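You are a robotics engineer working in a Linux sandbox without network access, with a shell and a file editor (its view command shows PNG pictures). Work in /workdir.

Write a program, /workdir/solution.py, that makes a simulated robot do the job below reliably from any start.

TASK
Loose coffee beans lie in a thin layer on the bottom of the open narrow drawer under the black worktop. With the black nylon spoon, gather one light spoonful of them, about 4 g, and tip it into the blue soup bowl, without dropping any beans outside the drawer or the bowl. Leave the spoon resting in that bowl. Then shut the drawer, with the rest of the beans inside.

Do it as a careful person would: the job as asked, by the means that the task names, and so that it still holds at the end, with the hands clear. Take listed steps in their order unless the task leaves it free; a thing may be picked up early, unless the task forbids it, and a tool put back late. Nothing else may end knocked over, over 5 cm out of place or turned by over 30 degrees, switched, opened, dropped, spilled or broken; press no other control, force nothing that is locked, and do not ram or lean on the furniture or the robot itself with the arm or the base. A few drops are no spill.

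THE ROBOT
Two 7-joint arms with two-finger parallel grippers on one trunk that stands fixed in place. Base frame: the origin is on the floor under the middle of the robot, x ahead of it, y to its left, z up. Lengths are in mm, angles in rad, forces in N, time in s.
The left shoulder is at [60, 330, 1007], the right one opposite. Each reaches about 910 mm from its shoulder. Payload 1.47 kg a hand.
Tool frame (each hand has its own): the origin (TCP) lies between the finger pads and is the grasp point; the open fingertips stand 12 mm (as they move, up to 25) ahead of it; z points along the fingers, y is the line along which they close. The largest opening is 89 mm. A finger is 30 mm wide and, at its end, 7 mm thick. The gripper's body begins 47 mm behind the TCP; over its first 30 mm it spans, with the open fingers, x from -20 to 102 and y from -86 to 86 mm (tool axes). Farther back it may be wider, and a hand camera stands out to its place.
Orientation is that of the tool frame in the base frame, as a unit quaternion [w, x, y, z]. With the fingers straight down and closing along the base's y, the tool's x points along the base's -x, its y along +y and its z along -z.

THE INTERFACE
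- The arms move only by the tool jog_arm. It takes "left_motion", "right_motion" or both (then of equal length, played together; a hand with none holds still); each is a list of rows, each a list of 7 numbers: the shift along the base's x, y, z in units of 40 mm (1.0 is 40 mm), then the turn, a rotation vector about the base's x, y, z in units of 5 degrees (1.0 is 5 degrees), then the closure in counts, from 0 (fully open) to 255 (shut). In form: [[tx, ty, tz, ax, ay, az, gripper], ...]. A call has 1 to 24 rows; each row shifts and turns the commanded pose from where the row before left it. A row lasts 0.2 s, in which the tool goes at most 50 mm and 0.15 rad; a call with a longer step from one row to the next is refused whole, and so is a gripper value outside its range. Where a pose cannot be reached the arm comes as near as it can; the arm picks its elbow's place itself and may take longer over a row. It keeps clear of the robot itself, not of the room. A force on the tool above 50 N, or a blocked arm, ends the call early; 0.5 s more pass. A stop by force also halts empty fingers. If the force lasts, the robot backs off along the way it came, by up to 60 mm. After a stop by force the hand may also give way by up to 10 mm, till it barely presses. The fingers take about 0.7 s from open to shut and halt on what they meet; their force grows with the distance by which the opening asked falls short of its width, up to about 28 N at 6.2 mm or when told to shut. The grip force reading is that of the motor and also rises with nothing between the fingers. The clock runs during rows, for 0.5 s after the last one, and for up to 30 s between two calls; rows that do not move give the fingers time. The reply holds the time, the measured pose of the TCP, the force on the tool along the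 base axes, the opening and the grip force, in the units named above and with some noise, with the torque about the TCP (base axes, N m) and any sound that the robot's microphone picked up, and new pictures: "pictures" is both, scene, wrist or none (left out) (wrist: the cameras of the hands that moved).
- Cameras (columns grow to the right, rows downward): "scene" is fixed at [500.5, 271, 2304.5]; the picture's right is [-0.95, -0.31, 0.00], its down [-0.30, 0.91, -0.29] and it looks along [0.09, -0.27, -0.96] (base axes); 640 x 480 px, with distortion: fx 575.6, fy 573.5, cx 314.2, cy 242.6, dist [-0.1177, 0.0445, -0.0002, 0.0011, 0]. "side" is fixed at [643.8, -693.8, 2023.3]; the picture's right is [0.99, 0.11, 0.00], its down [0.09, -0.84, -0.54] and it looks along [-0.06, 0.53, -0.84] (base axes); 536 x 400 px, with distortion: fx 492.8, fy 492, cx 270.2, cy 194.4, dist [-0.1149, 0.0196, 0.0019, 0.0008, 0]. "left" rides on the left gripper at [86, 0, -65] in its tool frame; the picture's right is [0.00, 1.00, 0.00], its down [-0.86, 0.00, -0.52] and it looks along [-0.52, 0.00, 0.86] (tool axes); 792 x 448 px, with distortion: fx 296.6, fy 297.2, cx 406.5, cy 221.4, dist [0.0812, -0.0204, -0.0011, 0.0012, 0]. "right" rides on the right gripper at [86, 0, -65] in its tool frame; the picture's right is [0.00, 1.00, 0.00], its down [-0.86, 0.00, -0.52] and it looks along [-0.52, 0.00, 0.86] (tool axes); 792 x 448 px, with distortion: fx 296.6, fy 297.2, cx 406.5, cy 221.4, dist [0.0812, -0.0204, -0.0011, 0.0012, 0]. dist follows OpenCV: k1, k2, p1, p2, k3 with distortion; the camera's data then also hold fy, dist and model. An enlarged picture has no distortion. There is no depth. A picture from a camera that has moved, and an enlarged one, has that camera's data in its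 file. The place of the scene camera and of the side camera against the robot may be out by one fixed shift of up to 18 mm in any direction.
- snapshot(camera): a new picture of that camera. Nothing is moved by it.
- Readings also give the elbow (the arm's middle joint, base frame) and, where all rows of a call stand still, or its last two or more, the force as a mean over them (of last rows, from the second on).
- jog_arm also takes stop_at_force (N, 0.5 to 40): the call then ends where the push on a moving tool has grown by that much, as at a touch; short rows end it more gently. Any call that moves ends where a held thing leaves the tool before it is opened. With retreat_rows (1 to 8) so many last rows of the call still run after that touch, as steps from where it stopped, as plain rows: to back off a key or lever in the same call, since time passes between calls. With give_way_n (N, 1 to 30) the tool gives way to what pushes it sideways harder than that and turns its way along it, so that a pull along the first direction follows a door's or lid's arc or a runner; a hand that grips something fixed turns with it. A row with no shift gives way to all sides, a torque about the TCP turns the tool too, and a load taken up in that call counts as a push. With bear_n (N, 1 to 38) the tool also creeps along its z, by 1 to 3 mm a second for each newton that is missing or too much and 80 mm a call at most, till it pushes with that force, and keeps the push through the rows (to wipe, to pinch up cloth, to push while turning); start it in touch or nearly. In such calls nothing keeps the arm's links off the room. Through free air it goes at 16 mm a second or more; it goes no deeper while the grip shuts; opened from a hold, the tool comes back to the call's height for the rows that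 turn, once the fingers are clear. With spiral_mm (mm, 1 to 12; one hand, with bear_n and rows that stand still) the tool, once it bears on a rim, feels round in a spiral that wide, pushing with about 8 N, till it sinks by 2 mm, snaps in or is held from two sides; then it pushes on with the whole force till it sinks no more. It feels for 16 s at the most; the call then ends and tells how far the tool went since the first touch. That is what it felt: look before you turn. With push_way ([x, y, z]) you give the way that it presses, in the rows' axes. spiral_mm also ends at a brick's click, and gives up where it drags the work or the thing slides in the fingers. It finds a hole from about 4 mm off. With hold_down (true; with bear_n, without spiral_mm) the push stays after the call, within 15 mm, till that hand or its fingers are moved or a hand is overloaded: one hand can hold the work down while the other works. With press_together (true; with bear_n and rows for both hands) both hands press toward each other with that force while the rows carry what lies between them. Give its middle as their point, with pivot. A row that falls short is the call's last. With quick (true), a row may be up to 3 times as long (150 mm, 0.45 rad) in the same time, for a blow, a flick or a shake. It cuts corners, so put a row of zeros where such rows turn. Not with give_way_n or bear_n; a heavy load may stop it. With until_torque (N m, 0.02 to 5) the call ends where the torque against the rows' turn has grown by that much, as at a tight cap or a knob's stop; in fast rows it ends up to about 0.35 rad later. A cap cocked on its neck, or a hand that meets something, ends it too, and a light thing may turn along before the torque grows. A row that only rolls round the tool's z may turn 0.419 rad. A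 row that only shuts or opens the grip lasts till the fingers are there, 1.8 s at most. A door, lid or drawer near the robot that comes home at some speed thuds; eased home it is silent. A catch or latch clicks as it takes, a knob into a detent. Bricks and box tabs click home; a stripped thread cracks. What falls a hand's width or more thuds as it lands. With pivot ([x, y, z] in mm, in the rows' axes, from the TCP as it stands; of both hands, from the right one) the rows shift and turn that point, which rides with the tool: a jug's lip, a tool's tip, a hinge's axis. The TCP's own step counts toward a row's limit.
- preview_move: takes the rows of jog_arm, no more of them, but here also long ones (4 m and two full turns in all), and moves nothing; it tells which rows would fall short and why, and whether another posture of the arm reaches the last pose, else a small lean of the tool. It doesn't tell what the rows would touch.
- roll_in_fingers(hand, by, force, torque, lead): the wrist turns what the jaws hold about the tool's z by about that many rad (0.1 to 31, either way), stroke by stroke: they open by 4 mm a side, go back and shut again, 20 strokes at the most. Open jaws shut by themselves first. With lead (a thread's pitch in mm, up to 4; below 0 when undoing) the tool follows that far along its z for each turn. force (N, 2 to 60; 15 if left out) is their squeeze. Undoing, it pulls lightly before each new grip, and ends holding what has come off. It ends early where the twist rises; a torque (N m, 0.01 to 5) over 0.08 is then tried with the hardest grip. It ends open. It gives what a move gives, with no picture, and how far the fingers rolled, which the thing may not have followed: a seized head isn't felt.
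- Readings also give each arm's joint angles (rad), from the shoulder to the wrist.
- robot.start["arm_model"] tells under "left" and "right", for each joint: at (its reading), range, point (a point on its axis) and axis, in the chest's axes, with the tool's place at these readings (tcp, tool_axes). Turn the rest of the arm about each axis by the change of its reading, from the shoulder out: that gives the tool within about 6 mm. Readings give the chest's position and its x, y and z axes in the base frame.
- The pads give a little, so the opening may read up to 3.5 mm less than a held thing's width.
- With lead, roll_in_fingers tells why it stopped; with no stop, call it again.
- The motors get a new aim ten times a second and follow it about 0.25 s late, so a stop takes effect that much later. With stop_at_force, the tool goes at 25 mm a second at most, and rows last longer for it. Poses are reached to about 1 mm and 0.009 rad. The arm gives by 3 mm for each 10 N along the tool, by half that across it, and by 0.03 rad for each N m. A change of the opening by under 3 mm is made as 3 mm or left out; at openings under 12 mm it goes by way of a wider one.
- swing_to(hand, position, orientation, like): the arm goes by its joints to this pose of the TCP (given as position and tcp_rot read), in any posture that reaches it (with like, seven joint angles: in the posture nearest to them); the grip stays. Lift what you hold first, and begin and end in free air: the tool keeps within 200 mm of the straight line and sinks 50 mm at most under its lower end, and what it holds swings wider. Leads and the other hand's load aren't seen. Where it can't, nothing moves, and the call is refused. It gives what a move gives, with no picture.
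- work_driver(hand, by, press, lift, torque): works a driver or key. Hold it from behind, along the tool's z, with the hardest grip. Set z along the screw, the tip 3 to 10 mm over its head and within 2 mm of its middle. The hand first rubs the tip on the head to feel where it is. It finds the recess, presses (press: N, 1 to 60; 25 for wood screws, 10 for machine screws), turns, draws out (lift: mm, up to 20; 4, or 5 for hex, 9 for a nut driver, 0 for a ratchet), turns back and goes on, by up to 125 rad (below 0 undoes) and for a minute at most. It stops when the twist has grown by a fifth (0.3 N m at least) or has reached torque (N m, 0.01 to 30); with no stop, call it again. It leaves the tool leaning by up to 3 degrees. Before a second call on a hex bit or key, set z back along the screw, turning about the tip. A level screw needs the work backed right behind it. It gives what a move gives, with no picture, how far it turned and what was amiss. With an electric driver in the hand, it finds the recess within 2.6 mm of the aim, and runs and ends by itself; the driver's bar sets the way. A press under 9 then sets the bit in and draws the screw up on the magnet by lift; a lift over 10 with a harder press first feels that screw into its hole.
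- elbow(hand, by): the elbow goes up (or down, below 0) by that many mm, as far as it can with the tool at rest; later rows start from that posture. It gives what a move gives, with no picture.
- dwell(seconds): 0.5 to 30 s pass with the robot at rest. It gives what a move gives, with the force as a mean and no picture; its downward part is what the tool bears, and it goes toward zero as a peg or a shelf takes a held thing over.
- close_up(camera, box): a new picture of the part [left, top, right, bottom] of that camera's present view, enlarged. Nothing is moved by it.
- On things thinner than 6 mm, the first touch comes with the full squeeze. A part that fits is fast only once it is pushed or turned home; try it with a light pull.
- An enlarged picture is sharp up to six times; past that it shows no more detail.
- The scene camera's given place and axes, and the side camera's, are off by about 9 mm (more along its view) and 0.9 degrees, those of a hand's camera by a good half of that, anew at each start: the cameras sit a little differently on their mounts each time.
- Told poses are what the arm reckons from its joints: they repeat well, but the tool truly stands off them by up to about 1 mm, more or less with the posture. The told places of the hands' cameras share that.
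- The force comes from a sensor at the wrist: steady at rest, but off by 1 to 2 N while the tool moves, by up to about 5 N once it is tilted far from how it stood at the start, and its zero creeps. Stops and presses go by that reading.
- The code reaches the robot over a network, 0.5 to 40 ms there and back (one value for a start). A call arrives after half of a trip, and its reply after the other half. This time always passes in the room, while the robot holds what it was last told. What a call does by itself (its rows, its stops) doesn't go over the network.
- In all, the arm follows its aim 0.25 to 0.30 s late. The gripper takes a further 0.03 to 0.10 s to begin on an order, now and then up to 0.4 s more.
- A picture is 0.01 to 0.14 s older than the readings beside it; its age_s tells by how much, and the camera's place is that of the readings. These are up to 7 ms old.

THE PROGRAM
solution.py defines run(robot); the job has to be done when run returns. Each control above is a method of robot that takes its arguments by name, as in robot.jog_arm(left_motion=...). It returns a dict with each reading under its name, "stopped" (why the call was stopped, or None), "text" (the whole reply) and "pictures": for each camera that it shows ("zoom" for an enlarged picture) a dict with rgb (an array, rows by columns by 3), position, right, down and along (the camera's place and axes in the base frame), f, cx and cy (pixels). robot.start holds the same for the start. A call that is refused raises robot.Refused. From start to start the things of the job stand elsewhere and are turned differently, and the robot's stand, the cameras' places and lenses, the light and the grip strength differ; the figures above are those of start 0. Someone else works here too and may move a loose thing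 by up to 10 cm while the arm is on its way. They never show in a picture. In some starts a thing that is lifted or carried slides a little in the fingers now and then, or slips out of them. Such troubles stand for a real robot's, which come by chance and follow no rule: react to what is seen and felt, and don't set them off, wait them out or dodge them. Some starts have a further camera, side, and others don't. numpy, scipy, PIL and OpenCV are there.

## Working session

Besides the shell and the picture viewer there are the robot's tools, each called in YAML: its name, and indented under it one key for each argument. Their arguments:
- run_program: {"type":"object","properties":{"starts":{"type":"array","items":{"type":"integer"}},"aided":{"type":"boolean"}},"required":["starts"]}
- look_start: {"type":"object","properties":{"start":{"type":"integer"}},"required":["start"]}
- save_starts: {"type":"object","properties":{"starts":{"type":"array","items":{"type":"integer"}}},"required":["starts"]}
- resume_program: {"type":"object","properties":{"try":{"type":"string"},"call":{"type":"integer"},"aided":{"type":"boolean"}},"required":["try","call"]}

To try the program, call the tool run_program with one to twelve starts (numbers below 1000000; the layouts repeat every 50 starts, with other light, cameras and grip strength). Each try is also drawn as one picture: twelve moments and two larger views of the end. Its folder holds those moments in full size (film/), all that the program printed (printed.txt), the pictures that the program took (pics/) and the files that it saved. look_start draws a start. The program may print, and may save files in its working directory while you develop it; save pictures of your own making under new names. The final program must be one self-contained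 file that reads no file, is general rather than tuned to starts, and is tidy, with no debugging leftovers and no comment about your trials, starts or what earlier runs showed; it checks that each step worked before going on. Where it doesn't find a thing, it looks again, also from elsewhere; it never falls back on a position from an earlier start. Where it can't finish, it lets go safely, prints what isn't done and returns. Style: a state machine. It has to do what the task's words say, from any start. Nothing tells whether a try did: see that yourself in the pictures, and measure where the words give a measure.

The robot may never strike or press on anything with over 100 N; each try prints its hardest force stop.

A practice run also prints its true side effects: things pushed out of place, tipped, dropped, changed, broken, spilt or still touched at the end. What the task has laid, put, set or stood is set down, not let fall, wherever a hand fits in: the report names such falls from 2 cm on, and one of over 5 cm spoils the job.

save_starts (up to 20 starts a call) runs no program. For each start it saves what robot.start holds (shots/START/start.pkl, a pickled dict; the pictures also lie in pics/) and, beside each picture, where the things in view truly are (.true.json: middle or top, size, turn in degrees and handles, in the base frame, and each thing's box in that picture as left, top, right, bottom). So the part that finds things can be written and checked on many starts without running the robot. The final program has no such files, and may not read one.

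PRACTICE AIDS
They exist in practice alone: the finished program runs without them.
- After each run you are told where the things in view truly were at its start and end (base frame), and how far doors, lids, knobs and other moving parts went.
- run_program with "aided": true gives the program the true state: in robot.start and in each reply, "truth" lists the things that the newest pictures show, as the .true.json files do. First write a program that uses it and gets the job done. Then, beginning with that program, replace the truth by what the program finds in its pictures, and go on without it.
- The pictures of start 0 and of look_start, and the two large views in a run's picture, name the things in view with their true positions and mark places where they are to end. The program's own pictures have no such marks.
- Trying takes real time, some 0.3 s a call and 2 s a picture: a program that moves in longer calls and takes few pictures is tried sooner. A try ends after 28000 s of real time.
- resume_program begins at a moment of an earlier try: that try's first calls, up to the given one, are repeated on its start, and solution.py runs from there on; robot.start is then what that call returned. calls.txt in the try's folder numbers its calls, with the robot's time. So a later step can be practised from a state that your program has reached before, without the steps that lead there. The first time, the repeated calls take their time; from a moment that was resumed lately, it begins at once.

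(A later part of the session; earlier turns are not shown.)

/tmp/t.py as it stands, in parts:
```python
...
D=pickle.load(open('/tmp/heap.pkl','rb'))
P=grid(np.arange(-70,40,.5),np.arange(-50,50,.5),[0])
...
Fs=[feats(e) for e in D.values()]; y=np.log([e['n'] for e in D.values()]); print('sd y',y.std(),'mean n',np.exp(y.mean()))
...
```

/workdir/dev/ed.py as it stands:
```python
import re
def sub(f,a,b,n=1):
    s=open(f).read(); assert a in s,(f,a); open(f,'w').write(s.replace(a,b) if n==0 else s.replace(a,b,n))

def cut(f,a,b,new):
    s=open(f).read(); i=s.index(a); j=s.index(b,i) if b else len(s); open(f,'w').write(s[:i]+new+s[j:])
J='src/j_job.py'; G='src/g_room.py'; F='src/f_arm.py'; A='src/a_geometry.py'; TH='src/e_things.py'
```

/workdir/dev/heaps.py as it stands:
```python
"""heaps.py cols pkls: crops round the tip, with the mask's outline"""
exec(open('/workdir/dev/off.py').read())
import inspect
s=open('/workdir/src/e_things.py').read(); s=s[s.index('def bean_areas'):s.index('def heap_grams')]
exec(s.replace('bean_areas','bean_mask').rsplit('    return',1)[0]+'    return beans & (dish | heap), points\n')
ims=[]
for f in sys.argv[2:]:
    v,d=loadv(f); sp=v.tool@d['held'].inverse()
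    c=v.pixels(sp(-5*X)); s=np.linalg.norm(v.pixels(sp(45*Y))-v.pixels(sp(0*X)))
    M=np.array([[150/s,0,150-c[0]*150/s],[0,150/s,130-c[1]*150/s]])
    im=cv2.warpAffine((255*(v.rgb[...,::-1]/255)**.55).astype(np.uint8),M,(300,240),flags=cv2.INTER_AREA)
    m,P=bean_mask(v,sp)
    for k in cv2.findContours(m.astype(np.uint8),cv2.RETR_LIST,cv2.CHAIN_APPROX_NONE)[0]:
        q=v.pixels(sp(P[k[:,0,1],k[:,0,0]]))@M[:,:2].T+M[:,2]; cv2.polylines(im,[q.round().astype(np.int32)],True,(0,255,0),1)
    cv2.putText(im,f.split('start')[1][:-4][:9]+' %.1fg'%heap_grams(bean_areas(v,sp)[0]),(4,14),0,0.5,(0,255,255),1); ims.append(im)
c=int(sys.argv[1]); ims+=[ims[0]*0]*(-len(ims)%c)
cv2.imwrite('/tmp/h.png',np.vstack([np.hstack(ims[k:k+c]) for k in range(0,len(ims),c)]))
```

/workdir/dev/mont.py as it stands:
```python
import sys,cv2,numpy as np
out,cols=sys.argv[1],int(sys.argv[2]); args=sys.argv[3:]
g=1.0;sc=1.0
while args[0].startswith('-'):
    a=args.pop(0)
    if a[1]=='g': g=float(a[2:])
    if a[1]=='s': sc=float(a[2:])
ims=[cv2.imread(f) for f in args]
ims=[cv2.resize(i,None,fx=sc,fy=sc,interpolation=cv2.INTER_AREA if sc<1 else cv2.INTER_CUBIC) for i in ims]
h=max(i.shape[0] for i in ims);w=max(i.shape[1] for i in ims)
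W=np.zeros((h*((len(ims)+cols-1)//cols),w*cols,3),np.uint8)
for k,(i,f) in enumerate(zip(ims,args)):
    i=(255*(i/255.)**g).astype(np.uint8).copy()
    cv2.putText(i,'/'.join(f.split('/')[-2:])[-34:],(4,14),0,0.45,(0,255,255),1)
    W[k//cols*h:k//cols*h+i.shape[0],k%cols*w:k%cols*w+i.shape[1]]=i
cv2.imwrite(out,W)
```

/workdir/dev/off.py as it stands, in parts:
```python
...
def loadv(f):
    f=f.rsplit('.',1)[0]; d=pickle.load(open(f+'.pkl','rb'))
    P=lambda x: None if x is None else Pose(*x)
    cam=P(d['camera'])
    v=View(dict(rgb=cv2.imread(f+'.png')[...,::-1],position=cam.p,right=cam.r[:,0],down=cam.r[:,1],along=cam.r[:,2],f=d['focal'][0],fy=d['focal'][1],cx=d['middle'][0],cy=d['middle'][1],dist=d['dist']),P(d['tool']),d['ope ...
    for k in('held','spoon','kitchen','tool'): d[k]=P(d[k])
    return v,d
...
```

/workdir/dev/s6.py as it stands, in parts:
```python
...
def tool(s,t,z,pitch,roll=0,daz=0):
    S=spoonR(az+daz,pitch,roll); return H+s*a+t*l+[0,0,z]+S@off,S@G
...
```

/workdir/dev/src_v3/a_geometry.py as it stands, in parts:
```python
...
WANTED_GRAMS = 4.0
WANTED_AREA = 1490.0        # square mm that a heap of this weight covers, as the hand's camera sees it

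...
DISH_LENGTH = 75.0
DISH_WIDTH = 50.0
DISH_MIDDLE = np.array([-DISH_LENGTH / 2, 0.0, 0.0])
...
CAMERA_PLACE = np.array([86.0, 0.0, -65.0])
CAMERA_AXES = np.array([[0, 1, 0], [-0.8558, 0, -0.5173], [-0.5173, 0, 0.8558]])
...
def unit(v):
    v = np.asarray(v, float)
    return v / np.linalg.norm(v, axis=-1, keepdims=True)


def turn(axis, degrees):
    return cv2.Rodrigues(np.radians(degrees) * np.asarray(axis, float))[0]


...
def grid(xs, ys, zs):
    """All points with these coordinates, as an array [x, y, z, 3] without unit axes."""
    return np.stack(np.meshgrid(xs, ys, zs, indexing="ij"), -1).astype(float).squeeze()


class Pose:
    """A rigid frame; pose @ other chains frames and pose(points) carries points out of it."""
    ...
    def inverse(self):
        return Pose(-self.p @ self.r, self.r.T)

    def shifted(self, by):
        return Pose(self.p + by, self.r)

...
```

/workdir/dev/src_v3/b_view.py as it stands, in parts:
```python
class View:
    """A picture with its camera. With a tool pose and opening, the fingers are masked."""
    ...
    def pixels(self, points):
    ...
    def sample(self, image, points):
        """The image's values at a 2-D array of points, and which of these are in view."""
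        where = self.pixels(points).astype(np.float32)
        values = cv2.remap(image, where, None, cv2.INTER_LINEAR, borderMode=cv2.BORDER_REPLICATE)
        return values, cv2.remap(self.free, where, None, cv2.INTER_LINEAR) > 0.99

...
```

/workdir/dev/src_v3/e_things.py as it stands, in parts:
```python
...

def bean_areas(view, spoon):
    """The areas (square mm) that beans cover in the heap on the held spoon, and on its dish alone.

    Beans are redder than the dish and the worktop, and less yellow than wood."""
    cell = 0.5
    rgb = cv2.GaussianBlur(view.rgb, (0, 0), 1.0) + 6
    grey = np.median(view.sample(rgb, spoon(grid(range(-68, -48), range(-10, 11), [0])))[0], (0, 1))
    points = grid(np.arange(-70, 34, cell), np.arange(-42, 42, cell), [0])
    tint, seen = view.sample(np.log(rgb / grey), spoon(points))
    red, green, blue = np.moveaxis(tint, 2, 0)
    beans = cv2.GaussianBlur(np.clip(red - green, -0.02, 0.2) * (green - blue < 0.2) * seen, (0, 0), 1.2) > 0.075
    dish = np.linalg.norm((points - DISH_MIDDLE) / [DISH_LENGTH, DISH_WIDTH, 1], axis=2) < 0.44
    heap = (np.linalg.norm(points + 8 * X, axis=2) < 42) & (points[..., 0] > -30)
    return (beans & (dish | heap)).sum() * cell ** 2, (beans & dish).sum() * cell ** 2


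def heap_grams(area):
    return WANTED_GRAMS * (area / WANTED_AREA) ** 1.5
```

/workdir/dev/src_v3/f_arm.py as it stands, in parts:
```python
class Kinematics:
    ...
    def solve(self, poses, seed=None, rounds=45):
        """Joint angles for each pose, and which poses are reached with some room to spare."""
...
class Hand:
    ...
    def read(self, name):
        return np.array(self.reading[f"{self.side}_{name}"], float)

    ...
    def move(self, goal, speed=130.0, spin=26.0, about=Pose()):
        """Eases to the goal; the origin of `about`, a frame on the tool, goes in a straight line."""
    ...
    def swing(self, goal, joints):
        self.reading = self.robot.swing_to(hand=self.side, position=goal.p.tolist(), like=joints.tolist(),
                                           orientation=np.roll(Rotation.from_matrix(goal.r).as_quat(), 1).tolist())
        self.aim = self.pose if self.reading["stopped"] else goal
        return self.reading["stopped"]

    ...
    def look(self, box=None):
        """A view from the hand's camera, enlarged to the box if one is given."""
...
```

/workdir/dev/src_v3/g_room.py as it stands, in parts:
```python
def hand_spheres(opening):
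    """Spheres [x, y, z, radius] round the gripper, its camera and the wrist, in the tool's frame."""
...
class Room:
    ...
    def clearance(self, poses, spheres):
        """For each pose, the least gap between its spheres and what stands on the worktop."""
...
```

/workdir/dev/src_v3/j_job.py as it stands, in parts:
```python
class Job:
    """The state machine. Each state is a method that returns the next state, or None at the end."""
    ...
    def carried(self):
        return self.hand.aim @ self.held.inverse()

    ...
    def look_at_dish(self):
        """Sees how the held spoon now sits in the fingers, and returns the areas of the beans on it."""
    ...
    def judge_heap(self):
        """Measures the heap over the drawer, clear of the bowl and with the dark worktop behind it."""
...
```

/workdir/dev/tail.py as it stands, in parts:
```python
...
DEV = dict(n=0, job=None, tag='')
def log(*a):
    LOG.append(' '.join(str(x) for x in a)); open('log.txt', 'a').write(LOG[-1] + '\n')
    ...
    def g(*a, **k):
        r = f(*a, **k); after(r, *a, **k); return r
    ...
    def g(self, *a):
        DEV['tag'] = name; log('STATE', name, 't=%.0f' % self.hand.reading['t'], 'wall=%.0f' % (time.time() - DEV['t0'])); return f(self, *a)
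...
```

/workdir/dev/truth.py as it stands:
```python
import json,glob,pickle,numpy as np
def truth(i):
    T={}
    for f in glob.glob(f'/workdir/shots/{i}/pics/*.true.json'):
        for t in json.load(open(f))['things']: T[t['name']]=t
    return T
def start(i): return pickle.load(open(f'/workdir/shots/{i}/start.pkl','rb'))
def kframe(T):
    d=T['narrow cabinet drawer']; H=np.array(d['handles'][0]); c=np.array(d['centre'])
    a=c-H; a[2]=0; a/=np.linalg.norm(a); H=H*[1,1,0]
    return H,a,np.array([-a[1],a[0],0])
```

```bash
cd /workdir && cat >> /tmp/t.py <<'E'
print('-----')
import re
for (r,e),F in zip(D.items(),Fs):
    rgb,seen=e['j']; rgb=rgb+6; grey=np.median(rgb[4:44,80:120],(0,1)); t=np.log(rgb/grey); R,g,b=np.moveaxis(t,2,0)
    red=cv2.GaussianBlur(np.clip(R-g,-.02,.3)*(g-b<.2)*seen,(0,0),1.2)*heap
    m=cv2.morphologyEx((red>.4*F['jtop']).astype(np.uint8),cv2.MORPH_OPEN,cv2.getStructuringElement(2,(7,7)))
    M=cv2.morphologyEx(np.pad(m,30),cv2.MORPH_CLOSE,cv2.getStructuringElement(2,(41,41)))[30:-30,30:-30]
    q=P[m>0]; F['A']=M.sum()/4; F['hull']=cv2.contourArea(cv2.convexHull(q[:,:2].astype(np.float32)))
    F['cx']=np.exp(q[:,0].mean()/10); F['sx']=q[:,0].std(); F['sy']=q[:,1].std(); F['shed']=np.exp(min(e['sheds'],1))
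    F['rear']=np.exp(np.percentile(q[:,0],5)/10); F['front']=np.exp(np.percentile(q[:,0],95)/10)
    F['stroke']=float(re.findall(r'stroke (\d+)',open(r+'/log.txt').read())[-1])
    F['scoops']=open(r+'/log.txt').read().count('STATE scoop')
    gg=np.hypot(*np.gradient(cv2.GaussianBlur(g,(0,0),1.2))); F['edge']=gg[M>0].sum(); F['contrast']=g[m>0].std()
    F['camd']=np.linalg.norm(e['jcam'])
def loo(ks):
    A=np.column_stack([np.ones(len(y))]+[np.log([F[k] for F in Fs]) for k in ks]); H=A@np.linalg.pinv(A); c=np.linalg.pinv(A)@y
    return round(float(((y-H@y)/(1-np.diag(H))).std()),3),ks,c[1:]
print(loo(['A']),loo(['hull']),loo(['jold']))
for o in sorted((loo(['A',k]) for k in Fs[0] if k!='A'),key=lambda o:o[0])[:8]: print(o)
for o in sorted((loo(list(ks)) for ks in itertools.combinations(['A','hull','cx','sx','sy','shed','rear','front','stroke','scoops','edge','contrast','told','tsil','camd'],3)),key=lambda o:o[0])[:6]: print(o)
for r,F,n in sorted(zip(D,Fs,np.exp(y)),key=lambda o:o[1]['A']): print(r.split('start')[1],int(F['A']),round(n),'s'*int(np.log(F['shed'])+.5),end=' | ')
E
python3 /tmp/t.py | sed -n '/-----/,$p'
```

```text
-----
(0.158, ['A'], array([1.39])) (0.174, ['hull'], array([1.13])) (0.174, ['jold'], array([1.18]))
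(0.144, ['A', 'jsoft'], array([ 2.52, -2.2 ]))
(0.147, ['A', 'edge'], array([0.28, 0.83]))
(0.15, ['A', 'jtop'], array([ 1.35, -1.13]))
(0.154, ['A', 'tad0.35c41'], array([-0.34,  1.61]))
(0.155, ['A', 'camd'], array([1.33, 0.97]))
(0.156, ['A', 'sy'], array([ 1.45, -0.54]))
(0.156, ['A', 'stroke'], array([ 1.53, -0.23]))
(0.156, ['A', 'scoops'], array([ 1.56, -0.12]))
(0.135, ['stroke', 'edge', 'contrast'], array([-0.24,  1.34, -0.66]))
(0.135, ['edge', 'contrast', 'camd'], array([ 1.22, -0.65,  0.95]))
(0.137, ['scoops', 'edge', 'contrast'], array([-0.11,  1.31, -0.61]))
(0.138, ['shed', 'edge', 'contrast'], array([-0.06,  1.25, -0.64]))
(0.139, ['sy', 'edge', 'contrast'], array([-0.4 ,  1.28, -0.78]))
(0.139, ['scoops', 'edge', 'camd'], array([-0.11,  0.99,  0.88]))
215 1583 25  | 26 1603 27  | 151 1636 27  | 152 1658 28 s | 150 1667 30 s | 116 1679 26 s | 103 1687 41  | 153 1700 33  | 107 1706 32 s | 158 1713 37 s | 111 1724 27 s | 104 1741 32  | 24 1745 30 s | 102 1750 30 s | 31 1750 29  | 156 1753 30  | 164 1755 23  | 57 1759 40  | 25 1763 32  | 154 1767 31 s | 110 1767 34 s | 105 1779 30  | 100 1782 34 s | 118 1813 27  | 33 1819 34  | 155 1826 32  | 70 1826 40  | 101 1828 38 s | 114 1831 30  | 32 1835 35 s | 22 1844 34  | 119 1862 44  | 120 1868 36 s | 30 1877 42  | 205 1878 38 s | 28 1892 34  | 163 1904 31 s | 29 1913 33 s | 165 1923 41  | 117 1923 40  | 162 1934 27 s | 27 1936 42  | 71 1985 27  | 109 1990 33 s | 23 2024 30 s | 21 2032 30  | 34 2132 50  | 35 2429 59  | 
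```

```bash
cd /workdir && cat > /tmp/e1.py <<'E'
def exp(self):
    tip=self.carried(-3*X)
    def zoom(name,view,r):
        c=view.pixels(tip); s=r*view.focal[0]/np.linalg.norm(tip-view.camera.p)
        cv2.imwrite('z_%s%s.png'%(name,DEV.get('note','')),np.array(self.robot.close_up(camera=name,box=[int(x) for x in (c[0]-s*1.33,c[1]-s,c[0]+s*1.33,c[1]+s)])['pictures']['zoom']['rgb'],np.uint8)[...,::-1])
    for name in ('scene','side'):
        if name in self.robot.start['pictures']:
            try: zoom(name,View(self.robot.start['pictures'][name]),70)
            except Exception as e: print(e)
    h=self.other_hand
    for k,off in enumerate(([-70,-210,40],)):
        camera=tip+self.room.kitchen.r@off; along=unit(tip-camera); right=unit(np.cross(along,Z))
        tools=[]
        for roll in (0,30,-30,60,-60,90,-90):
            r=turn(along,roll)@right; axes=np.column_stack([r,np.cross(along,r),along])@CAMERA_AXES; tools.append(Pose(camera-axes@CAMERA_PLACE,axes))
        q,ok=h.arm.solve(tools); print(ok,self.room.clearance(tools,hand_spheres(0)))
        i=ok.argmax(); print(h.swing(tools[i].shifted(120*Z),q[i])); print(h.move(tools[i])); v=h.look(); zoom(h.side,v,55)
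    self.to_do=[]
Job.exp=exp
E
python3 dev/build.py /tmp/e1.py runs/031_start34 12 exp
```

```text
Traceback (most recent call last):
  File "/workdir/dev/build.py", line 14, in <module>
    st=pickle.load(open(f'/workdir/shots/{int(R.split("start")[-1])%50}/start.pkl','rb'))
                   ~~~~^^^^^^^^^^^^^^^^^^^^^^^^^^^^^^^^^^^^^^^^^^^^^^^^^^^^^^^^^^^^^^^^^
FileNotFoundError: [Errno 2] No such file or directory: '/workdir/shots/34/start.pkl'
```

save_starts:
  starts: [30,31,32,33,34,35]

```text
shots/30: start.pkl, pics/000_scene.true.json, pics/000_right.true.json, pics/000_left.true.json, pics/000_side.true.json
shots/31: start.pkl, pics/000_scene.true.json, pics/000_right.true.json, pics/000_left.true.json, pics/000_side.true.json
shots/32: start.pkl, pics/000_scene.true.json, pics/000_right.true.json, pics/000_left.true.json, pics/000_side.true.json
shots/33: start.pkl, pics/000_scene.true.json, pics/000_right.true.json, pics/000_left.true.json, pics/000_side.true.json
shots/34: start.pkl, pics/000_scene.true.json, pics/000_right.true.json, pics/000_left.true.json, pics/000_side.true.json
shots/35: start.pkl, pics/000_scene.true.json, pics/000_right.true.json, pics/000_left.true.json, pics/000_side.true.json
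```

```bash
cd /workdir && python3 dev/build.py /tmp/e1.py runs/031_start34 12 exp
```

```text
resume at call 59
1555 lines
```

resume_program:
  try: "031_start34"
  call: 59

```text
start 34: the program ran to its end; ended at 115 s after 4 calls; force stops 0; side effects: spilled 5 ml or g; pan spoon is still touched; something was spilt; picture: runs/033_start34/film.png
truly, at the start (base frame, mm): nylon spoon middle [781.0, 290.0, 919.0], turned 149.0 degrees; narrow cabinet drawer middle [410.0, -173.0, 767.0], slid to 420.0 (shut 0.0, open 430.0); soup bowl middle [785.0, -126.0, 943.0], turned 46.0 degrees
truly, at the end (base frame, mm): nylon spoon middle [487.0, -177.0, 959.0], turned -94.0 degrees; narrow cabinet drawer middle [410.0, -173.0, 767.0], slid to 420.0 (shut 0.0, open 430.0); soup bowl middle [785.0, -126.0, 943.0], turned 46.0 degrees; front left burner knob middle [544.0, -521.0, 842.0], turned to 0.0 degrees (shut 0.0, open 200.0); dishwasher start button middle [598.0, 26.0, 805.0], slid to -0.0 (shut 0.0, open 2.0); back left burner knob middle [539.0, -598.0, 842.0], turned to 0.0 degrees (shut 0.0, open 200.0); dishwasher dry button middle [600.0, 60.0, 805.0], slid to -0.0 (shut 0.0, open 2.0); dishwasher cycle button middle [602.0, 90.0, 812.0], slid to -0.0 (shut 0.0, open 2.0); striped tea towel middle [499.0, -515.0, 609.0], its own corners [[492.0, -427.0, 416.0], [485.0, -599.0, 411.0], [497.0, -604.0, 473.0], [520.0, -430.0, 477.0]], 8% lying open; oil bottle middle [963.0, -317.0, 1021.0], turned -84.0 degrees; burner grate middle [872.0, -574.0, 937.0], turned -94.0 degrees
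truly, parts that move: narrow cabinet drawer slides from 0 (shut) to 430 (open) mm: 420 at the start, 420 to 420 on the way, 420 at the end; dishwasher cycle button slides from 0 (shut) to 2 (open) mm: -0 at the start, -0 to -0 on the way, -0 at the end; dishwasher dry button slides from 0 (shut) to 2 (open) mm: -0 at the start, -0 to -0 on the way, -0 at the end; dishwasher start button slides from 0 (shut) to 2 (open) mm: -0 at the start, -0 to -0 on the way, -0 at the end; front left burner knob turns from 0 (shut) to 200 (open) degrees: 0 at the start, 0 to 0 on the way, 0 at the end; foil box lid turns from 0 (shut) to 130 (open) degrees: 58 at the start, 58 to 58 on the way, 58 at the end; sign slider slides from 0 (shut) to 88 (open) mm: -0 at the start, -0 to -0 on the way, -0 at the end; back left burner knob turns from 0 (shut) to 200 (open) degrees: 0 at the start, 0 to 0 on the way, 0 at the end
'rgb'
'rgb'
[ True  True False  True False  True False] [ -52.4   23.2 -141.9   24.5 -176.5   25.1  -83. ]
None
the arm fell short
 t=110 wall=20
```

```bash
cd /workdir && cat runs/033_start34/log.txt | cut -c1-600; sed -i "s/View(self.robot.start\['pictures'\]\[name\])/View({**self.robot.start['pictures'][name],'rgb':np.zeros((4,4,3))})/; s/i=ok.argmax()/i=(ok\&(self.room.clearance(tools,hand_spheres(0))>15)).argmax()/" /tmp/e1.py; python3 dev/build.py /tmp/e1.py runs/031_start34 12 exp
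```

```text
  follow: the arm fell short ["right joints allow a turn about the tool's z of: [5.76, -0.349]", array([-0.9,  0.6,  0.4,  2.2,  1.5,  1.7, -2.8])] err [-0.4  2.1 13.2] F [-14.1  -0.8  33.6] open 88.8
  pic 01_
resume at call 59
1555 lines
```

resume_program:
  try: "031_start34"
  call: 59

```text
start 34: the program ran to its end; ended at 115 s after 6 calls; force stops 0; side effects: spilled 5 ml or g; pan spoon is still touched; something was spilt; picture: runs/034_start34/film.png
truly, at the start (base frame, mm): nylon spoon middle [781.0, 290.0, 919.0], turned 149.0 degrees; narrow cabinet drawer middle [410.0, -173.0, 767.0], slid to 420.0 (shut 0.0, open 430.0); soup bowl middle [785.0, -126.0, 943.0], turned 46.0 degrees
truly, at the end (base frame, mm): nylon spoon middle [488.0, -177.0, 959.0], turned -94.0 degrees; narrow cabinet drawer middle [410.0, -173.0, 767.0], slid to 420.0 (shut 0.0, open 430.0); soup bowl middle [785.0, -126.0, 943.0], turned 46.0 degrees; front left burner knob middle [544.0, -521.0, 842.0], turned to 0.0 degrees (shut 0.0, open 200.0); dishwasher start button middle [598.0, 26.0, 805.0], slid to -0.0 (shut 0.0, open 2.0); back left burner knob middle [539.0, -598.0, 842.0], turned to 0.0 degrees (shut 0.0, open 200.0); dishwasher dry button middle [600.0, 60.0, 805.0], slid to -0.0 (shut 0.0, open 2.0); dishwasher cycle button middle [602.0, 90.0, 812.0], slid to -0.0 (shut 0.0, open 2.0); striped tea towel middle [499.0, -515.0, 609.0], its own corners [[492.0, -427.0, 416.0], [485.0, -599.0, 411.0], [497.0, -604.0, 473.0], [520.0, -430.0, 477.0]], 8% lying open
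truly, parts that move: narrow cabinet drawer slides from 0 (shut) to 430 (open) mm: 420 at the start, 420 to 420 on the way, 420 at the end; front left burner knob turns from 0 (shut) to 200 (open) degrees: 0 at the start, 0 to 0 on the way, 0 at the end; back left burner knob turns from 0 (shut) to 200 (open) degrees: 0 at the start, 0 to 0 on the way, 0 at the end; dishwasher start button slides from 0 (shut) to 2 (open) mm: -0 at the start, -0 to -0 on the way, -0 at the end; dishwasher dry button slides from 0 (shut) to 2 (open) mm: -0 at the start, -0 to -0 on the way, -0 at the end; dishwasher cycle button slides from 0 (shut) to 2 (open) mm: -0 at the start, -0 to -0 on the way, -0 at the end
[ True  True False  True False  True False] [ -52.4   23.2 -141.9   24.5 -176.5   25.1  -83. ]
None
None
 t=110 wall=24
```

```bash
cd /workdir && python3 dev/build.py /tmp/e1.py runs/029_start71 12 exp
```

```text
resume at call 60
1555 lines
```

resume_program:
  try: "029_start71"
  call: 60

```text
start 71: the program ran to its end; ended at 116 s after 6 calls; force stops 0; side effects: spilled 5 ml or g; pan spoon is still touched; something was spilt; picture: runs/035_start71/film.png
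truly, at the start (base frame, mm): nylon spoon middle [738.0, 243.0, 919.0], turned 38.0 degrees; narrow cabinet drawer middle [410.0, -240.0, 767.0], slid to 420.0 (shut 0.0, open 430.0); soup bowl middle [810.0, -73.0, 943.0], turned 177.0 degrees
truly, at the end (base frame, mm): nylon spoon middle [491.0, -232.0, 958.0], turned -86.0 degrees; narrow cabinet drawer middle [410.0, -240.0, 767.0], slid to 420.0 (shut 0.0, open 430.0); soup bowl middle [810.0, -73.0, 943.0], turned 177.0 degrees; front left burner knob middle [589.0, -567.0, 842.0], turned to 0.0 degrees (shut 0.0, open 200.0); dishwasher start button middle [569.0, -17.0, 805.0], slid to -0.0 (shut 0.0, open 2.0); back left burner knob middle [595.0, -644.0, 842.0], turned to 0.0 degrees (shut 0.0, open 200.0); dishwasher dry button middle [566.0, 16.0, 805.0], slid to -0.0 (shut 0.0, open 2.0); dishwasher cycle button middle [564.0, 46.0, 812.0], slid to -0.0 (shut 0.0, open 2.0); striped tea towel middle [543.0, -568.0, 609.0], its own corners [[525.0, -481.0, 416.0], [540.0, -652.0, 411.0], [553.0, -656.0, 473.0], [553.0, -480.0, 477.0]], 8% lying open; oil bottle middle [977.0, -309.0, 1021.0], turned -76.0 degrees; burner grate middle [921.0, -576.0, 937.0], turned -86.0 degrees
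truly, parts that move: narrow cabinet drawer slides from 0 (shut) to 430 (open) mm: 420 at the start, 420 to 420 on the way, 420 at the end; sign slider slides from 0 (shut) to 88 (open) mm: -0 at the start, -0 to -0 on the way, -0 at the end; foil box lid turns from 0 (shut) to 130 (open) degrees: 58 at the start, 58 to 58 on the way, 58 at the end; front left burner knob turns from 0 (shut) to 200 (open) degrees: 0 at the start, 0 to 0 on the way, 0 at the end; back left burner knob turns from 0 (shut) to 200 (open) degrees: 0 at the start, 0 to 0 on the way, 0 at the end; dishwasher start button slides from 0 (shut) to 2 (open) mm: -0 at the start, -0 to -0 on the way, -0 at the end; dishwasher dry button slides from 0 (shut) to 2 (open) mm: -0 at the start, -0 to -0 on the way, -0 at the end; dishwasher cycle button slides from 0 (shut) to 2 (open) mm: -0 at the start, -0 to -0 on the way, -0 at the end
[ True  True False  True False  True  True] [ -52.5   24.2 -142.2   25.6 -177.6   26.1  -84.1]
None
None
 t=112 wall=22
```

```bash
cd /workdir && python3 dev/mont.py /tmp/m.png 3 -g0.6 -s0.6 runs/034_start34/z_*.png runs/035_start71/z_*.png
```

```text
(no output)
```

View /tmp/m.png

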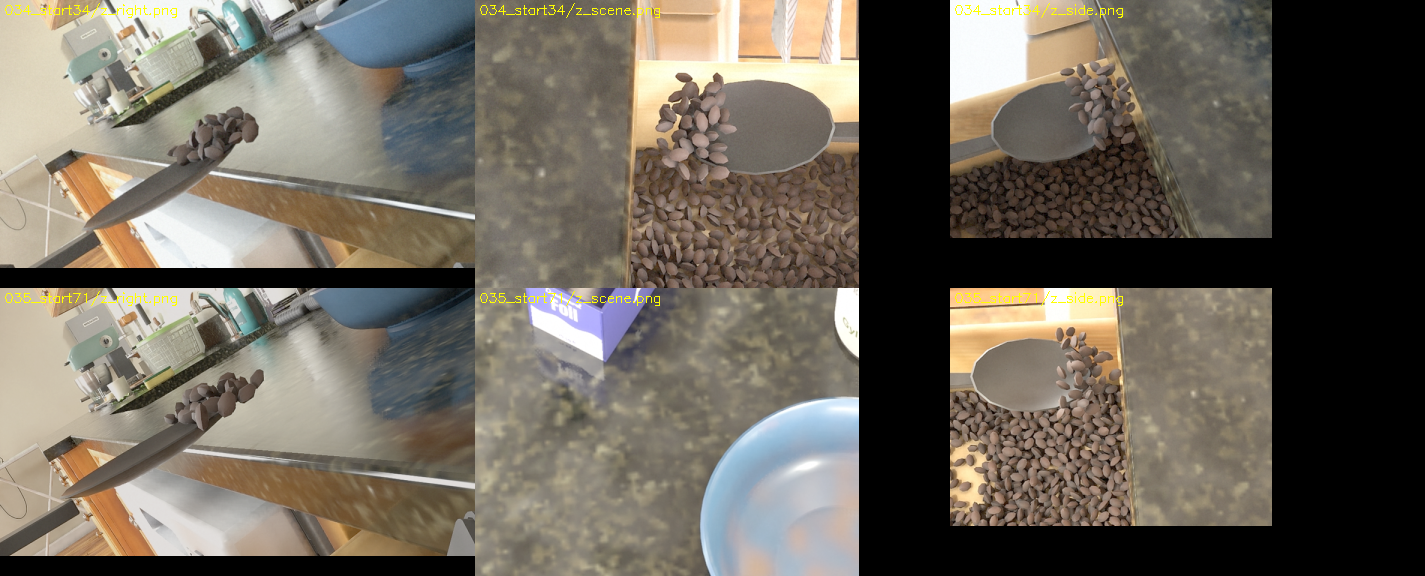

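```bash
cd /workdir && ls runs/035_start71/pics runs/035_start71/film | tr '\n' ' '; cat > /tmp/e1.py <<'E'
def exp(self):
    self.loaded=True; print(self.look_at_dish())
    self.to_do=[]
Job.exp=exp
E
python3 dev/build.py /tmp/e1.py runs/029_start71 12 exp
```

```text
runs/035_start71/film: 00_54s.png 01_60s.png 02_66s.png 03_71s.png 04_78s.png 05_87s.png 06_87s.png 07_95s.png 08_100s.png 09_108s.png 10_115s.png 11_116s.png  runs/035_start71/pics: 079_zoom.json 079_zoom.png 080_zoom.json 080_zoom.png 084_right.json 084_right.png 085_zoom.json 085_zoom.png resume at call 60
1540 lines
```

resume_program:
  try: "029_start71"
  call: 60

```text
start 71: the program ran to its end; ended at 112 s after 1 calls; force stops 0; side effects: spilled 5 ml or g; pan spoon is still touched; something was spilt; picture: runs/036_start71/film.png
truly, at the start (base frame, mm): nylon spoon middle [738.0, 243.0, 919.0], turned 38.0 degrees; narrow cabinet drawer middle [410.0, -240.0, 767.0], slid to 420.0 (shut 0.0, open 430.0); soup bowl middle [810.0, -73.0, 943.0], turned 177.0 degrees
truly, at the end (base frame, mm): nylon spoon middle [491.0, -232.0, 958.0], turned -86.0 degrees; narrow cabinet drawer middle [410.0, -240.0, 767.0], slid to 420.0 (shut 0.0, open 430.0); soup bowl middle [810.0, -73.0, 943.0], turned 177.0 degrees; dishwasher start button middle [569.0, -17.0, 805.0], slid to -0.0 (shut 0.0, open 2.0); front left burner knob middle [589.0, -567.0, 842.0], turned to 0.0 degrees (shut 0.0, open 200.0)
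truly, parts that move: narrow cabinet drawer slides from 0 (shut) to 430 (open) mm: 420 at the start, 420 to 420 on the way, 420 at the end; front left burner knob turns from 0 (shut) to 200 (open) degrees: 0 at the start, 0 to 0 on the way, 0 at the end; dishwasher start button slides from 0 (shut) to 2 (open) mm: -0 at the start, -0 to -0 on the way, -0 at the end
(np.float64(1551.75), np.float64(157.25))
 t=112 wall=2
```

```bash
cd /workdir && python3 dev/build.py /tmp/e1.py runs/031_start35 16 exp; python3 dev/heaps.py 3 runs/029_start71/12_*.pkl runs/036_start71/01_*.pkl runs/029_start71/14_*.pkl
```

```text
resume at call 76
1540 lines
```

View /tmp/h.png

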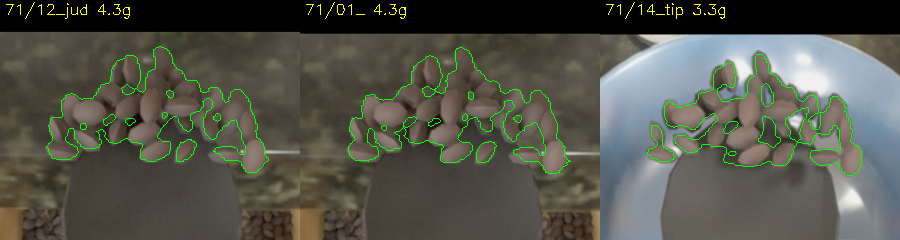

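resume_program:
  try: "031_start35"
  call: 76

```text
start 35: the program ran to its end; ended at 174 s after 1 calls; force stops 0; side effects: spilled 7 ml or g; pan spoon is still touched; something was spilt; picture: runs/037_start35/film.png
truly, at the start (base frame, mm): nylon spoon middle [875.0, 362.0, 919.0], turned 21.0 degrees; narrow cabinet drawer middle [414.0, -145.0, 767.0], slid to 420.0 (shut 0.0, open 430.0); soup bowl middle [766.0, 36.0, 943.0], turned 9.0 degrees
truly, at the end (base frame, mm): nylon spoon middle [492.0, -139.0, 960.0], turned -86.0 degrees; narrow cabinet drawer middle [414.0, -145.0, 767.0], slid to 420.0 (shut 0.0, open 430.0); soup bowl middle [766.0, 36.0, 943.0], turned 9.0 degrees; dishwasher start button middle [575.0, 76.0, 805.0], slid to -0.0 (shut 0.0, open 2.0); dishwasher dry button middle [573.0, 110.0, 805.0], slid to -0.0 (shut 0.0, open 2.0); dishwasher cycle button middle [571.0, 140.0, 812.0], slid to -0.0 (shut 0.0, open 2.0); front left burner knob middle [589.0, -474.0, 842.0], turned to 0.0 degrees (shut 0.0, open 200.0)
truly, parts that move: narrow cabinet drawer slides from 0 (shut) to 430 (open) mm: 420 at the start, 420 to 420 on the way, 420 at the end; dishwasher cycle button slides from 0 (shut) to 2 (open) mm: -0 at the start, -0 to -0 on the way, -0 at the end; dishwasher dry button slides from 0 (shut) to 2 (open) mm: -0 at the start, -0 to -0 on the way, -0 at the end; dishwasher start button slides from 0 (shut) to 2 (open) mm: -0 at the start, -0 to -0 on the way, -0 at the end; front left burner knob turns from 0 (shut) to 200 (open) degrees: 0 at the start, 0 to 0 on the way, 0 at the end; foil box lid turns from 0 (shut) to 130 (open) degrees: 58 at the start, 58 to 58 on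 the way, 58 at the end; sign slider slides from 0 (shut) to 88 (open) mm: -0 at the start, -0 to -0 on the way, -0 at the end; back left burner knob turns from 0 (shut) to 200 (open) degrees: 0 at the start, 0 to 0 on the way, 0 at the end
(np.float64(1782.0), np.float64(393.75))
 t=174 wall=2
```

```bash
cd /workdir && python3 dev/build.py /tmp/e1.py runs/029_start215 9 exp
```

```text
resume at call 39
1540 lines
```

resume_program:
  try: "029_start215"
  call: 39

```text
start 215: the program ran to its end; ended at 78 s after 1 calls; force stops 0; side effects: spilled 4 ml or g; pan spoon is still touched; something was spilt; picture: runs/038_start215/film.png
truly, at the start (base frame, mm): nylon spoon middle [905.0, 200.0, 919.0], turned -110.0 degrees; narrow cabinet drawer middle [408.0, -252.0, 767.0], slid to 420.0 (shut 0.0, open 430.0); soup bowl middle [729.0, -150.0, 943.0], turned -64.0 degrees
truly, at the end (base frame, mm): nylon spoon middle [488.0, -243.0, 959.0], turned -85.0 degrees; narrow cabinet drawer middle [408.0, -252.0, 767.0], slid to 420.0 (shut 0.0, open 430.0); soup bowl middle [729.0, -150.0, 943.0], turned -64.0 degrees; dishwasher start button middle [563.0, -26.0, 805.0], slid to -0.0 (shut 0.0, open 2.0); dishwasher dry button middle [559.0, 8.0, 805.0], slid to -0.0 (shut 0.0, open 2.0); dishwasher cycle button middle [557.0, 38.0, 812.0], slid to -0.0 (shut 0.0, open 2.0); front left burner knob middle [594.0, -576.0, 842.0], turned to 0.0 degrees (shut 0.0, open 200.0)
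truly, parts that move: narrow cabinet drawer slides from 0 (shut) to 430 (open) mm: 420 at the start, 420 to 420 on the way, 420 at the end; dishwasher cycle button slides from 0 (shut) to 2 (open) mm: -0 at the start, -0 to -0 on the way, -0 at the end; dishwasher dry button slides from 0 (shut) to 2 (open) mm: -0 at the start, -0 to -0 on the way, -0 at the end; dishwasher start button slides from 0 (shut) to 2 (open) mm: -0 at the start, -0 to -0 on the way, -0 at the end; front left burner knob turns from 0 (shut) to 200 (open) degrees: 0 at the start, 0 to 0 on the way, 0 at the end; foil box lid turns from 0 (shut) to 130 (open) degrees: 58 at the start, 58 to 58 on the way, 58 at the end
(np.float64(1251.75), np.float64(40.5))
 t=78 wall=2
```

```bash
cd /workdir && python3 - <<'E'
exec(open('dev/ed.py').read())
cut(TH,'def bean_areas','def heap_grams','''def bean_areas(view, spoon):
    """The area (square mm) within the outline of the heap on the held spoon, and that of beans on its dish.

    Beans are redder than the dish and the worktop, and less yellow than wood."""
    cell = 0.5
    rgb = cv2.GaussianBlur(view.rgb, (0, 0), 1.0) + 6
    grey = np.median(view.sample(rgb, spoon(grid(range(-68, -48), range(-10, 11), [0])))[0], (0, 1))
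    points = grid(np.arange(-85, 50, cell), np.arange(-60, 60, cell), [0])
    dish = np.linalg.norm((points - DISH_MIDDLE) / [DISH_LENGTH, DISH_WIDTH, 1], axis=2) < 0.44
    near_tip = (np.linalg.norm(points + 8 * X, axis=2) < 44) & (points[..., 0] > -30)
    tint, seen = view.sample(np.log(rgb / grey), spoon(points))
    red, green, blue = np.moveaxis(tint, 2, 0)
    redness = np.clip(red - green, -0.02, 0.3) * ((green - blue < 0.2) & seen & (dish | near_tip))
    redness = cv2.GaussianBlur(redness, (0, 0), 1.2)
    beans = (redness > 0.4 * max(np.percentile(redness, 97.5), 0.14)).astype(np.uint8)
    speck, gap = (cv2.getStructuringElement(cv2.MORPH_ELLIPSE, (size, size)) for size in (7, 41))
    beans = cv2.morphologyEx(beans, cv2.MORPH_OPEN, speck)
    return cv2.morphologyEx(beans, cv2.MORPH_CLOSE, gap).sum() * cell ** 2, beans[dish].sum() * cell ** 2


''')
sub(A,'WANTED_AREA = 1490.0        # square mm that a heap of this weight covers, as the hand\'s camera sees it','WANTED_AREA = 1720.0        # square mm within the outline of a heap of this weight, as the hand\'s camera sees it')
sub('dev/heaps.py',"'    return beans & (dish | heap), points\\n'","'    return cv2.morphologyEx(beans, cv2.MORPH_CLOSE, gap), points\\n'")
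sub('dev/heaps.py',"(0,255,255),1); ims.append(im)","(0,255,255),1); ims.append(cv2.resize(im,None,fx=SC,fy=SC,interpolation=cv2.INTER_AREA))")
sub('dev/heaps.py',"ims=[]\n","ims=[]; SC=min(1,1600/300/int(sys.argv[1]))\n")
sub('dev/heaps.py',"(4,14),0,0.5,","(4,20),0,0.7,")
E
fs=""; for r in runs/02[2-479]* runs/031*; do fs="$fs $(ls $r/*judge_heap.pkl 2>/dev/null | tail -1)"; done; python3 dev/heaps.py 8 $fs
cat > /tmp/t.py <<'E'
exec(open('dev/off.py').read())
def A(f):
    v,d=loadv(f); return tuple(int(x) for x in bean_areas(v,v.tool@d['held'].inverse()))
for a,b in (('029_start71/12','036_start71/01'),('031_start35/16','037_start35/01'),('029_start215/09','038_start215/01')):
    print([A(glob.glob('runs/'+x+'_*.pkl')[0]) for x in (a,b)])
for r in sorted(glob.glob('runs/02[2-479]*')+glob.glob('runs/031*')):
    ts=sorted(glob.glob(r+'/*_tip.pkl'))
    if ts: print(r.split('start')[1],A(sorted(glob.glob(r+'/*judge_heap.pkl'))[-1])[0],[A(f) for f in ts],end=' | ')
E
python3 /tmp/t.py
```

```text
[(1986, 152), (1983, 162)]
[(2425, 412), (2423, 407)]
[(1586, 57), (1578, 45)]
107 1705 [(1570, 490), (786, 0)] | 109 1990 [(1847, 498), (597, 0)] | 110 1767 [(1614, 174), (1050, 0)] | 111 1727 [(1613, 287), (783, 0)] | 100 1780 [(1610, 234), (1522, 8)] | 101 1825 [(1595, 167), (1116, 0)] | 102 1750 [(1644, 342), (845, 0)] | 103 1685 [(1598, 304), (1256, 0)] | 104 1739 [(1619, 53), (997, 0)] | 105 1779 [(1615, 274), (1268, 0)] | 114 1830 [(1633, 169), (476, 0)] | 116 1676 [(1568, 418), (607, 0)] | 117 1917 [(1888, 322), (1155, 0)] | 118 1812 [(1583, 60), (718, 0)] | 119 1860 [(1713, 187), (807, 0)] | 150 1667 [(1525, 122), (1275, 0)] | 151 1628 [(1406, 77), (1044, 0)] | 152 1659 [(1467, 309), (853, 0)] | 153 1700 [(1537, 120), (967, 0)] | 154 1767 [(1660, 205), (973, 0)] | 155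 1823 [(1758, 418), (1061, 0)] | 156 1753 [(1595, 187), (1112, 0)] | 158 1706 [(1572, 405), (922, 0)] | 162 1933 [(1743, 213), (790, 0)] | 163 1899 [(1783, 597), (1081, 0)] | 164 1754 [(1580, 250), (573, 0)] | 165 1924 [(1796, 596), (801, 0)] | 21 2028 [(1886, 572), (1089, 0)] | 22 1833 [(1652, 342), (1362, 0)] | 23 2022 [(1895, 160), (1080, 0)] | 24 1745 [(1653, 160), (1047, 0)] | 25 1763 [(1532, 117), (1214, 0)] | 26 1603 [(1450, 168), (870, 0)] | 27 1926 [(1763, 271), (811, 0)] | 28 1893 [(1670, 296), (843, 0)] | 29 1912 [(1693, 274), (521, 0)] | 205 1876 [(1765, 308), (1232, 0)] | 215 1586 [(1443, 75), (794, 0)] | 71 1986 [(1818, 243), (1004, 0)] | 120 1868 [(1754, 350), (1069, 0)] | 30 1870 [(1759, 224), (895, 0)] | 31 1748 [(1605, 241), (1117, 0)] | 32 1835 [(1717, 469), (955, 0)] | 33 1821 [(1664, 160), (1269, 0)] | 34 2132 [(1950, 340), (1328, 0)] | 35 2425 [(2307, 498), (1223, 0)] | 70 1824 [(1659, 269), (1344, 0)] | 
```

View /tmp/h.png

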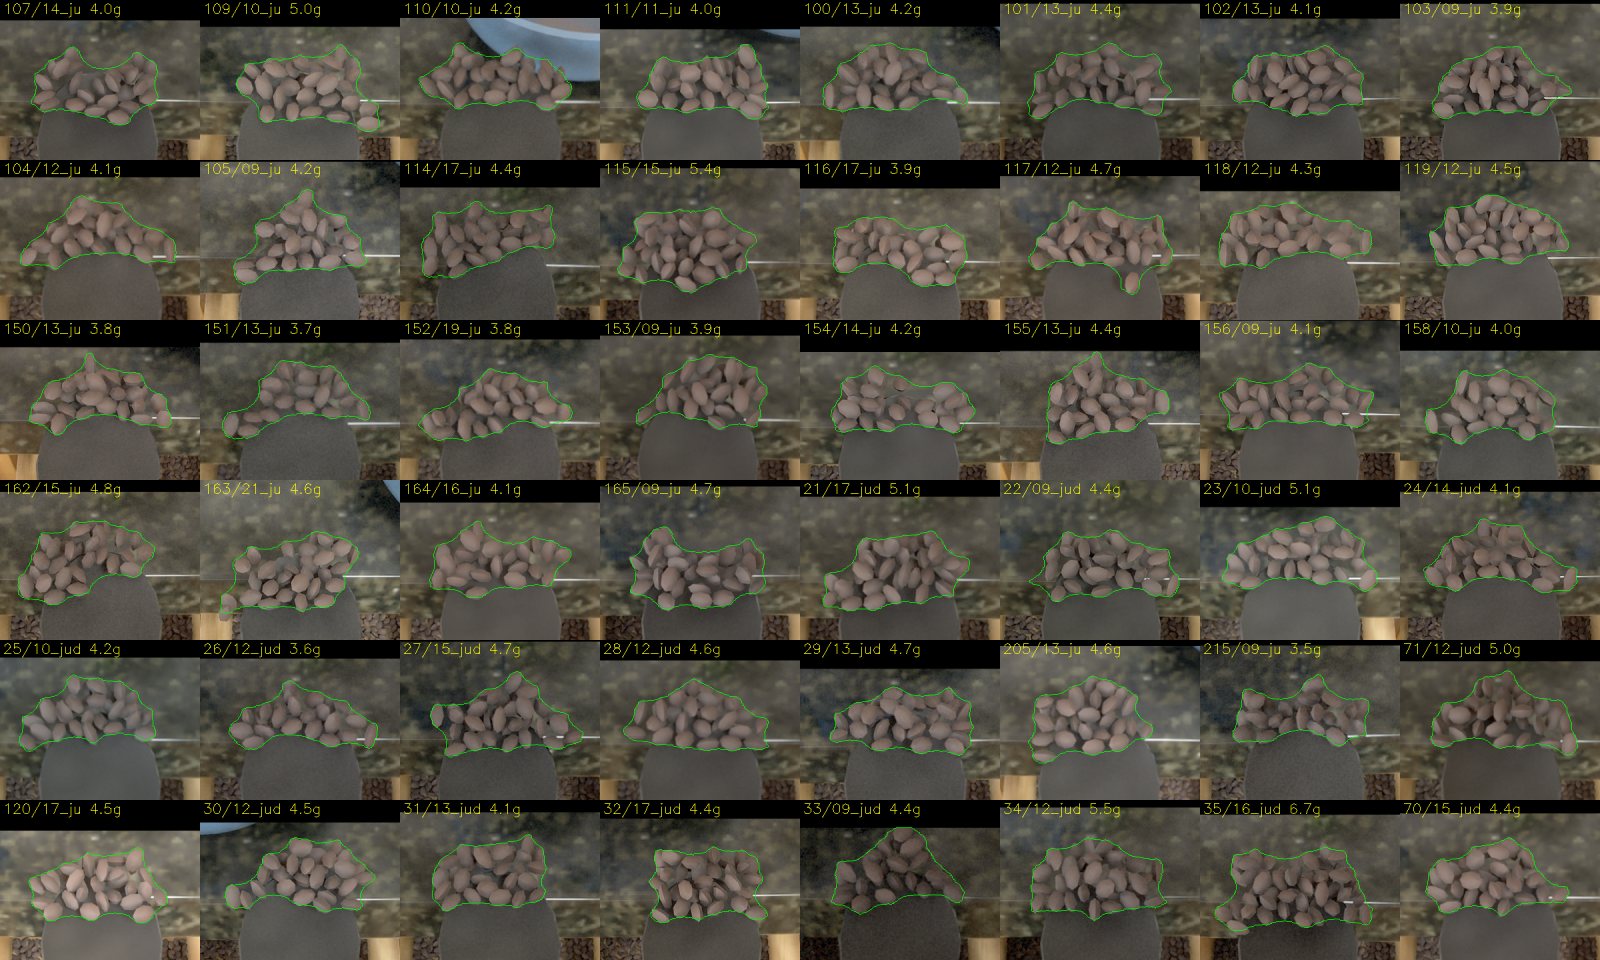

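```bash
cd /workdir && cat > /tmp/t.py <<'E'
exec(open('dev/off.py').read())
import re
def G(f):
    v,d=loadv(f); return heap_grams(bean_areas(v,v.tool@d['held'].inverse())[0])
first=[];later=[]
for r in sorted(glob.glob('runs/02[2-479]*')+glob.glob('runs/031*')):
    L=open(r+'/log.txt').read(); fs=sorted(glob.glob(r+'/*judge_heap.pkl'))
    ev=re.findall(r'STATE (scoop|shed).*\nSTATE judge_heap(?:.*\n)+?.*stroke (\d+)',L)
    o=[]
    for k,((what,st),f) in enumerate(zip(ev,fs)):
        g=G(f); o.append(('S%s:'%st if what=='scoop' else '')+'%.1f'%g)
        if what=='scoop': (later if k else first).append((int(st),g))
    if len(o)>1: print(' '.join(o),end=' | ')
first=np.array(first); print()
for s in np.unique(first[:,0]): g=first[first[:,0]==s,1]; print(s,len(g),g.mean(),g.std(),np.sort(g).round(1))
a=np.vstack([first,later]); print(np.polyfit(a[:,0],a[:,1],1))
E
python3 /tmp/t.py
```

```text
S24:7.5 5.0 4.0 | S24:7.0 5.0 | S24:5.1 4.2 | S24:5.0 5.0 4.0 | S18:5.7 4.2 | S18:5.0 4.4 | S18:5.8 4.1 | S18:5.7 2.9 S23:4.4 | S18:3.7 S22:2.9 S28:6.7 5.9 2.7 S34:5.5 5.4 | S18:5.0 5.1 3.9 | S18:4.4 3.8 | S18:3.0 S22:3.7 | S18:3.1 S25:3.2 S28:5.7 5.4 3.8 | S18:5.5 5.0 4.2 | S18:6.2 5.4 5.1 3.3 S22:4.4 | S18:4.9 4.0 | S18:3.3 S21:4.9 4.9 4.8 | S18:3.6 S21:4.5 3.3 S25:5.8 5.9 5.5 1.1 S38:6.2 5.1 4.6 | S18:4.8 5.0 5.1 2.1 S26:4.1 | S18:3.7 S21:2.6 S27:7.6 7.0 1.2 S39:5.1 | S18:5.2 5.1 | S18:5.1 4.5 4.1 | S18:5.2 4.7 | S18:5.1 4.9 3.4 S22:4.9 4.6 | S18:3.8 S22:5.3 4.5 | S18:2.8 S25:4.1 | S18:6.3 5.8 4.4 | S18:3.2 S24:5.5 5.6 3.1 S29:6.7 | 
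18.0 44 4.484656613300737 0.8466348836455171 [2.8 3.  3.1 3.2 3.3 3.5 3.6 3.6 3.7 3.7 3.8 3.9 3.9 4.1 4.1 4.2 4.2 4.3 4.4 4.4 4.4 4.4 4.5 4.5 4.6 4.7 4.7 4.7 4.8 4.9 5.  5.  5.  5.1 5.1 5.2 5.2 5.5 5.5
 5.7 5.7 5.8 6.2 6.3]
24.0 4 6.147751829879182 1.1220202369932144 [5.  5.1 7.  7.5]
[0.09 2.81]
```

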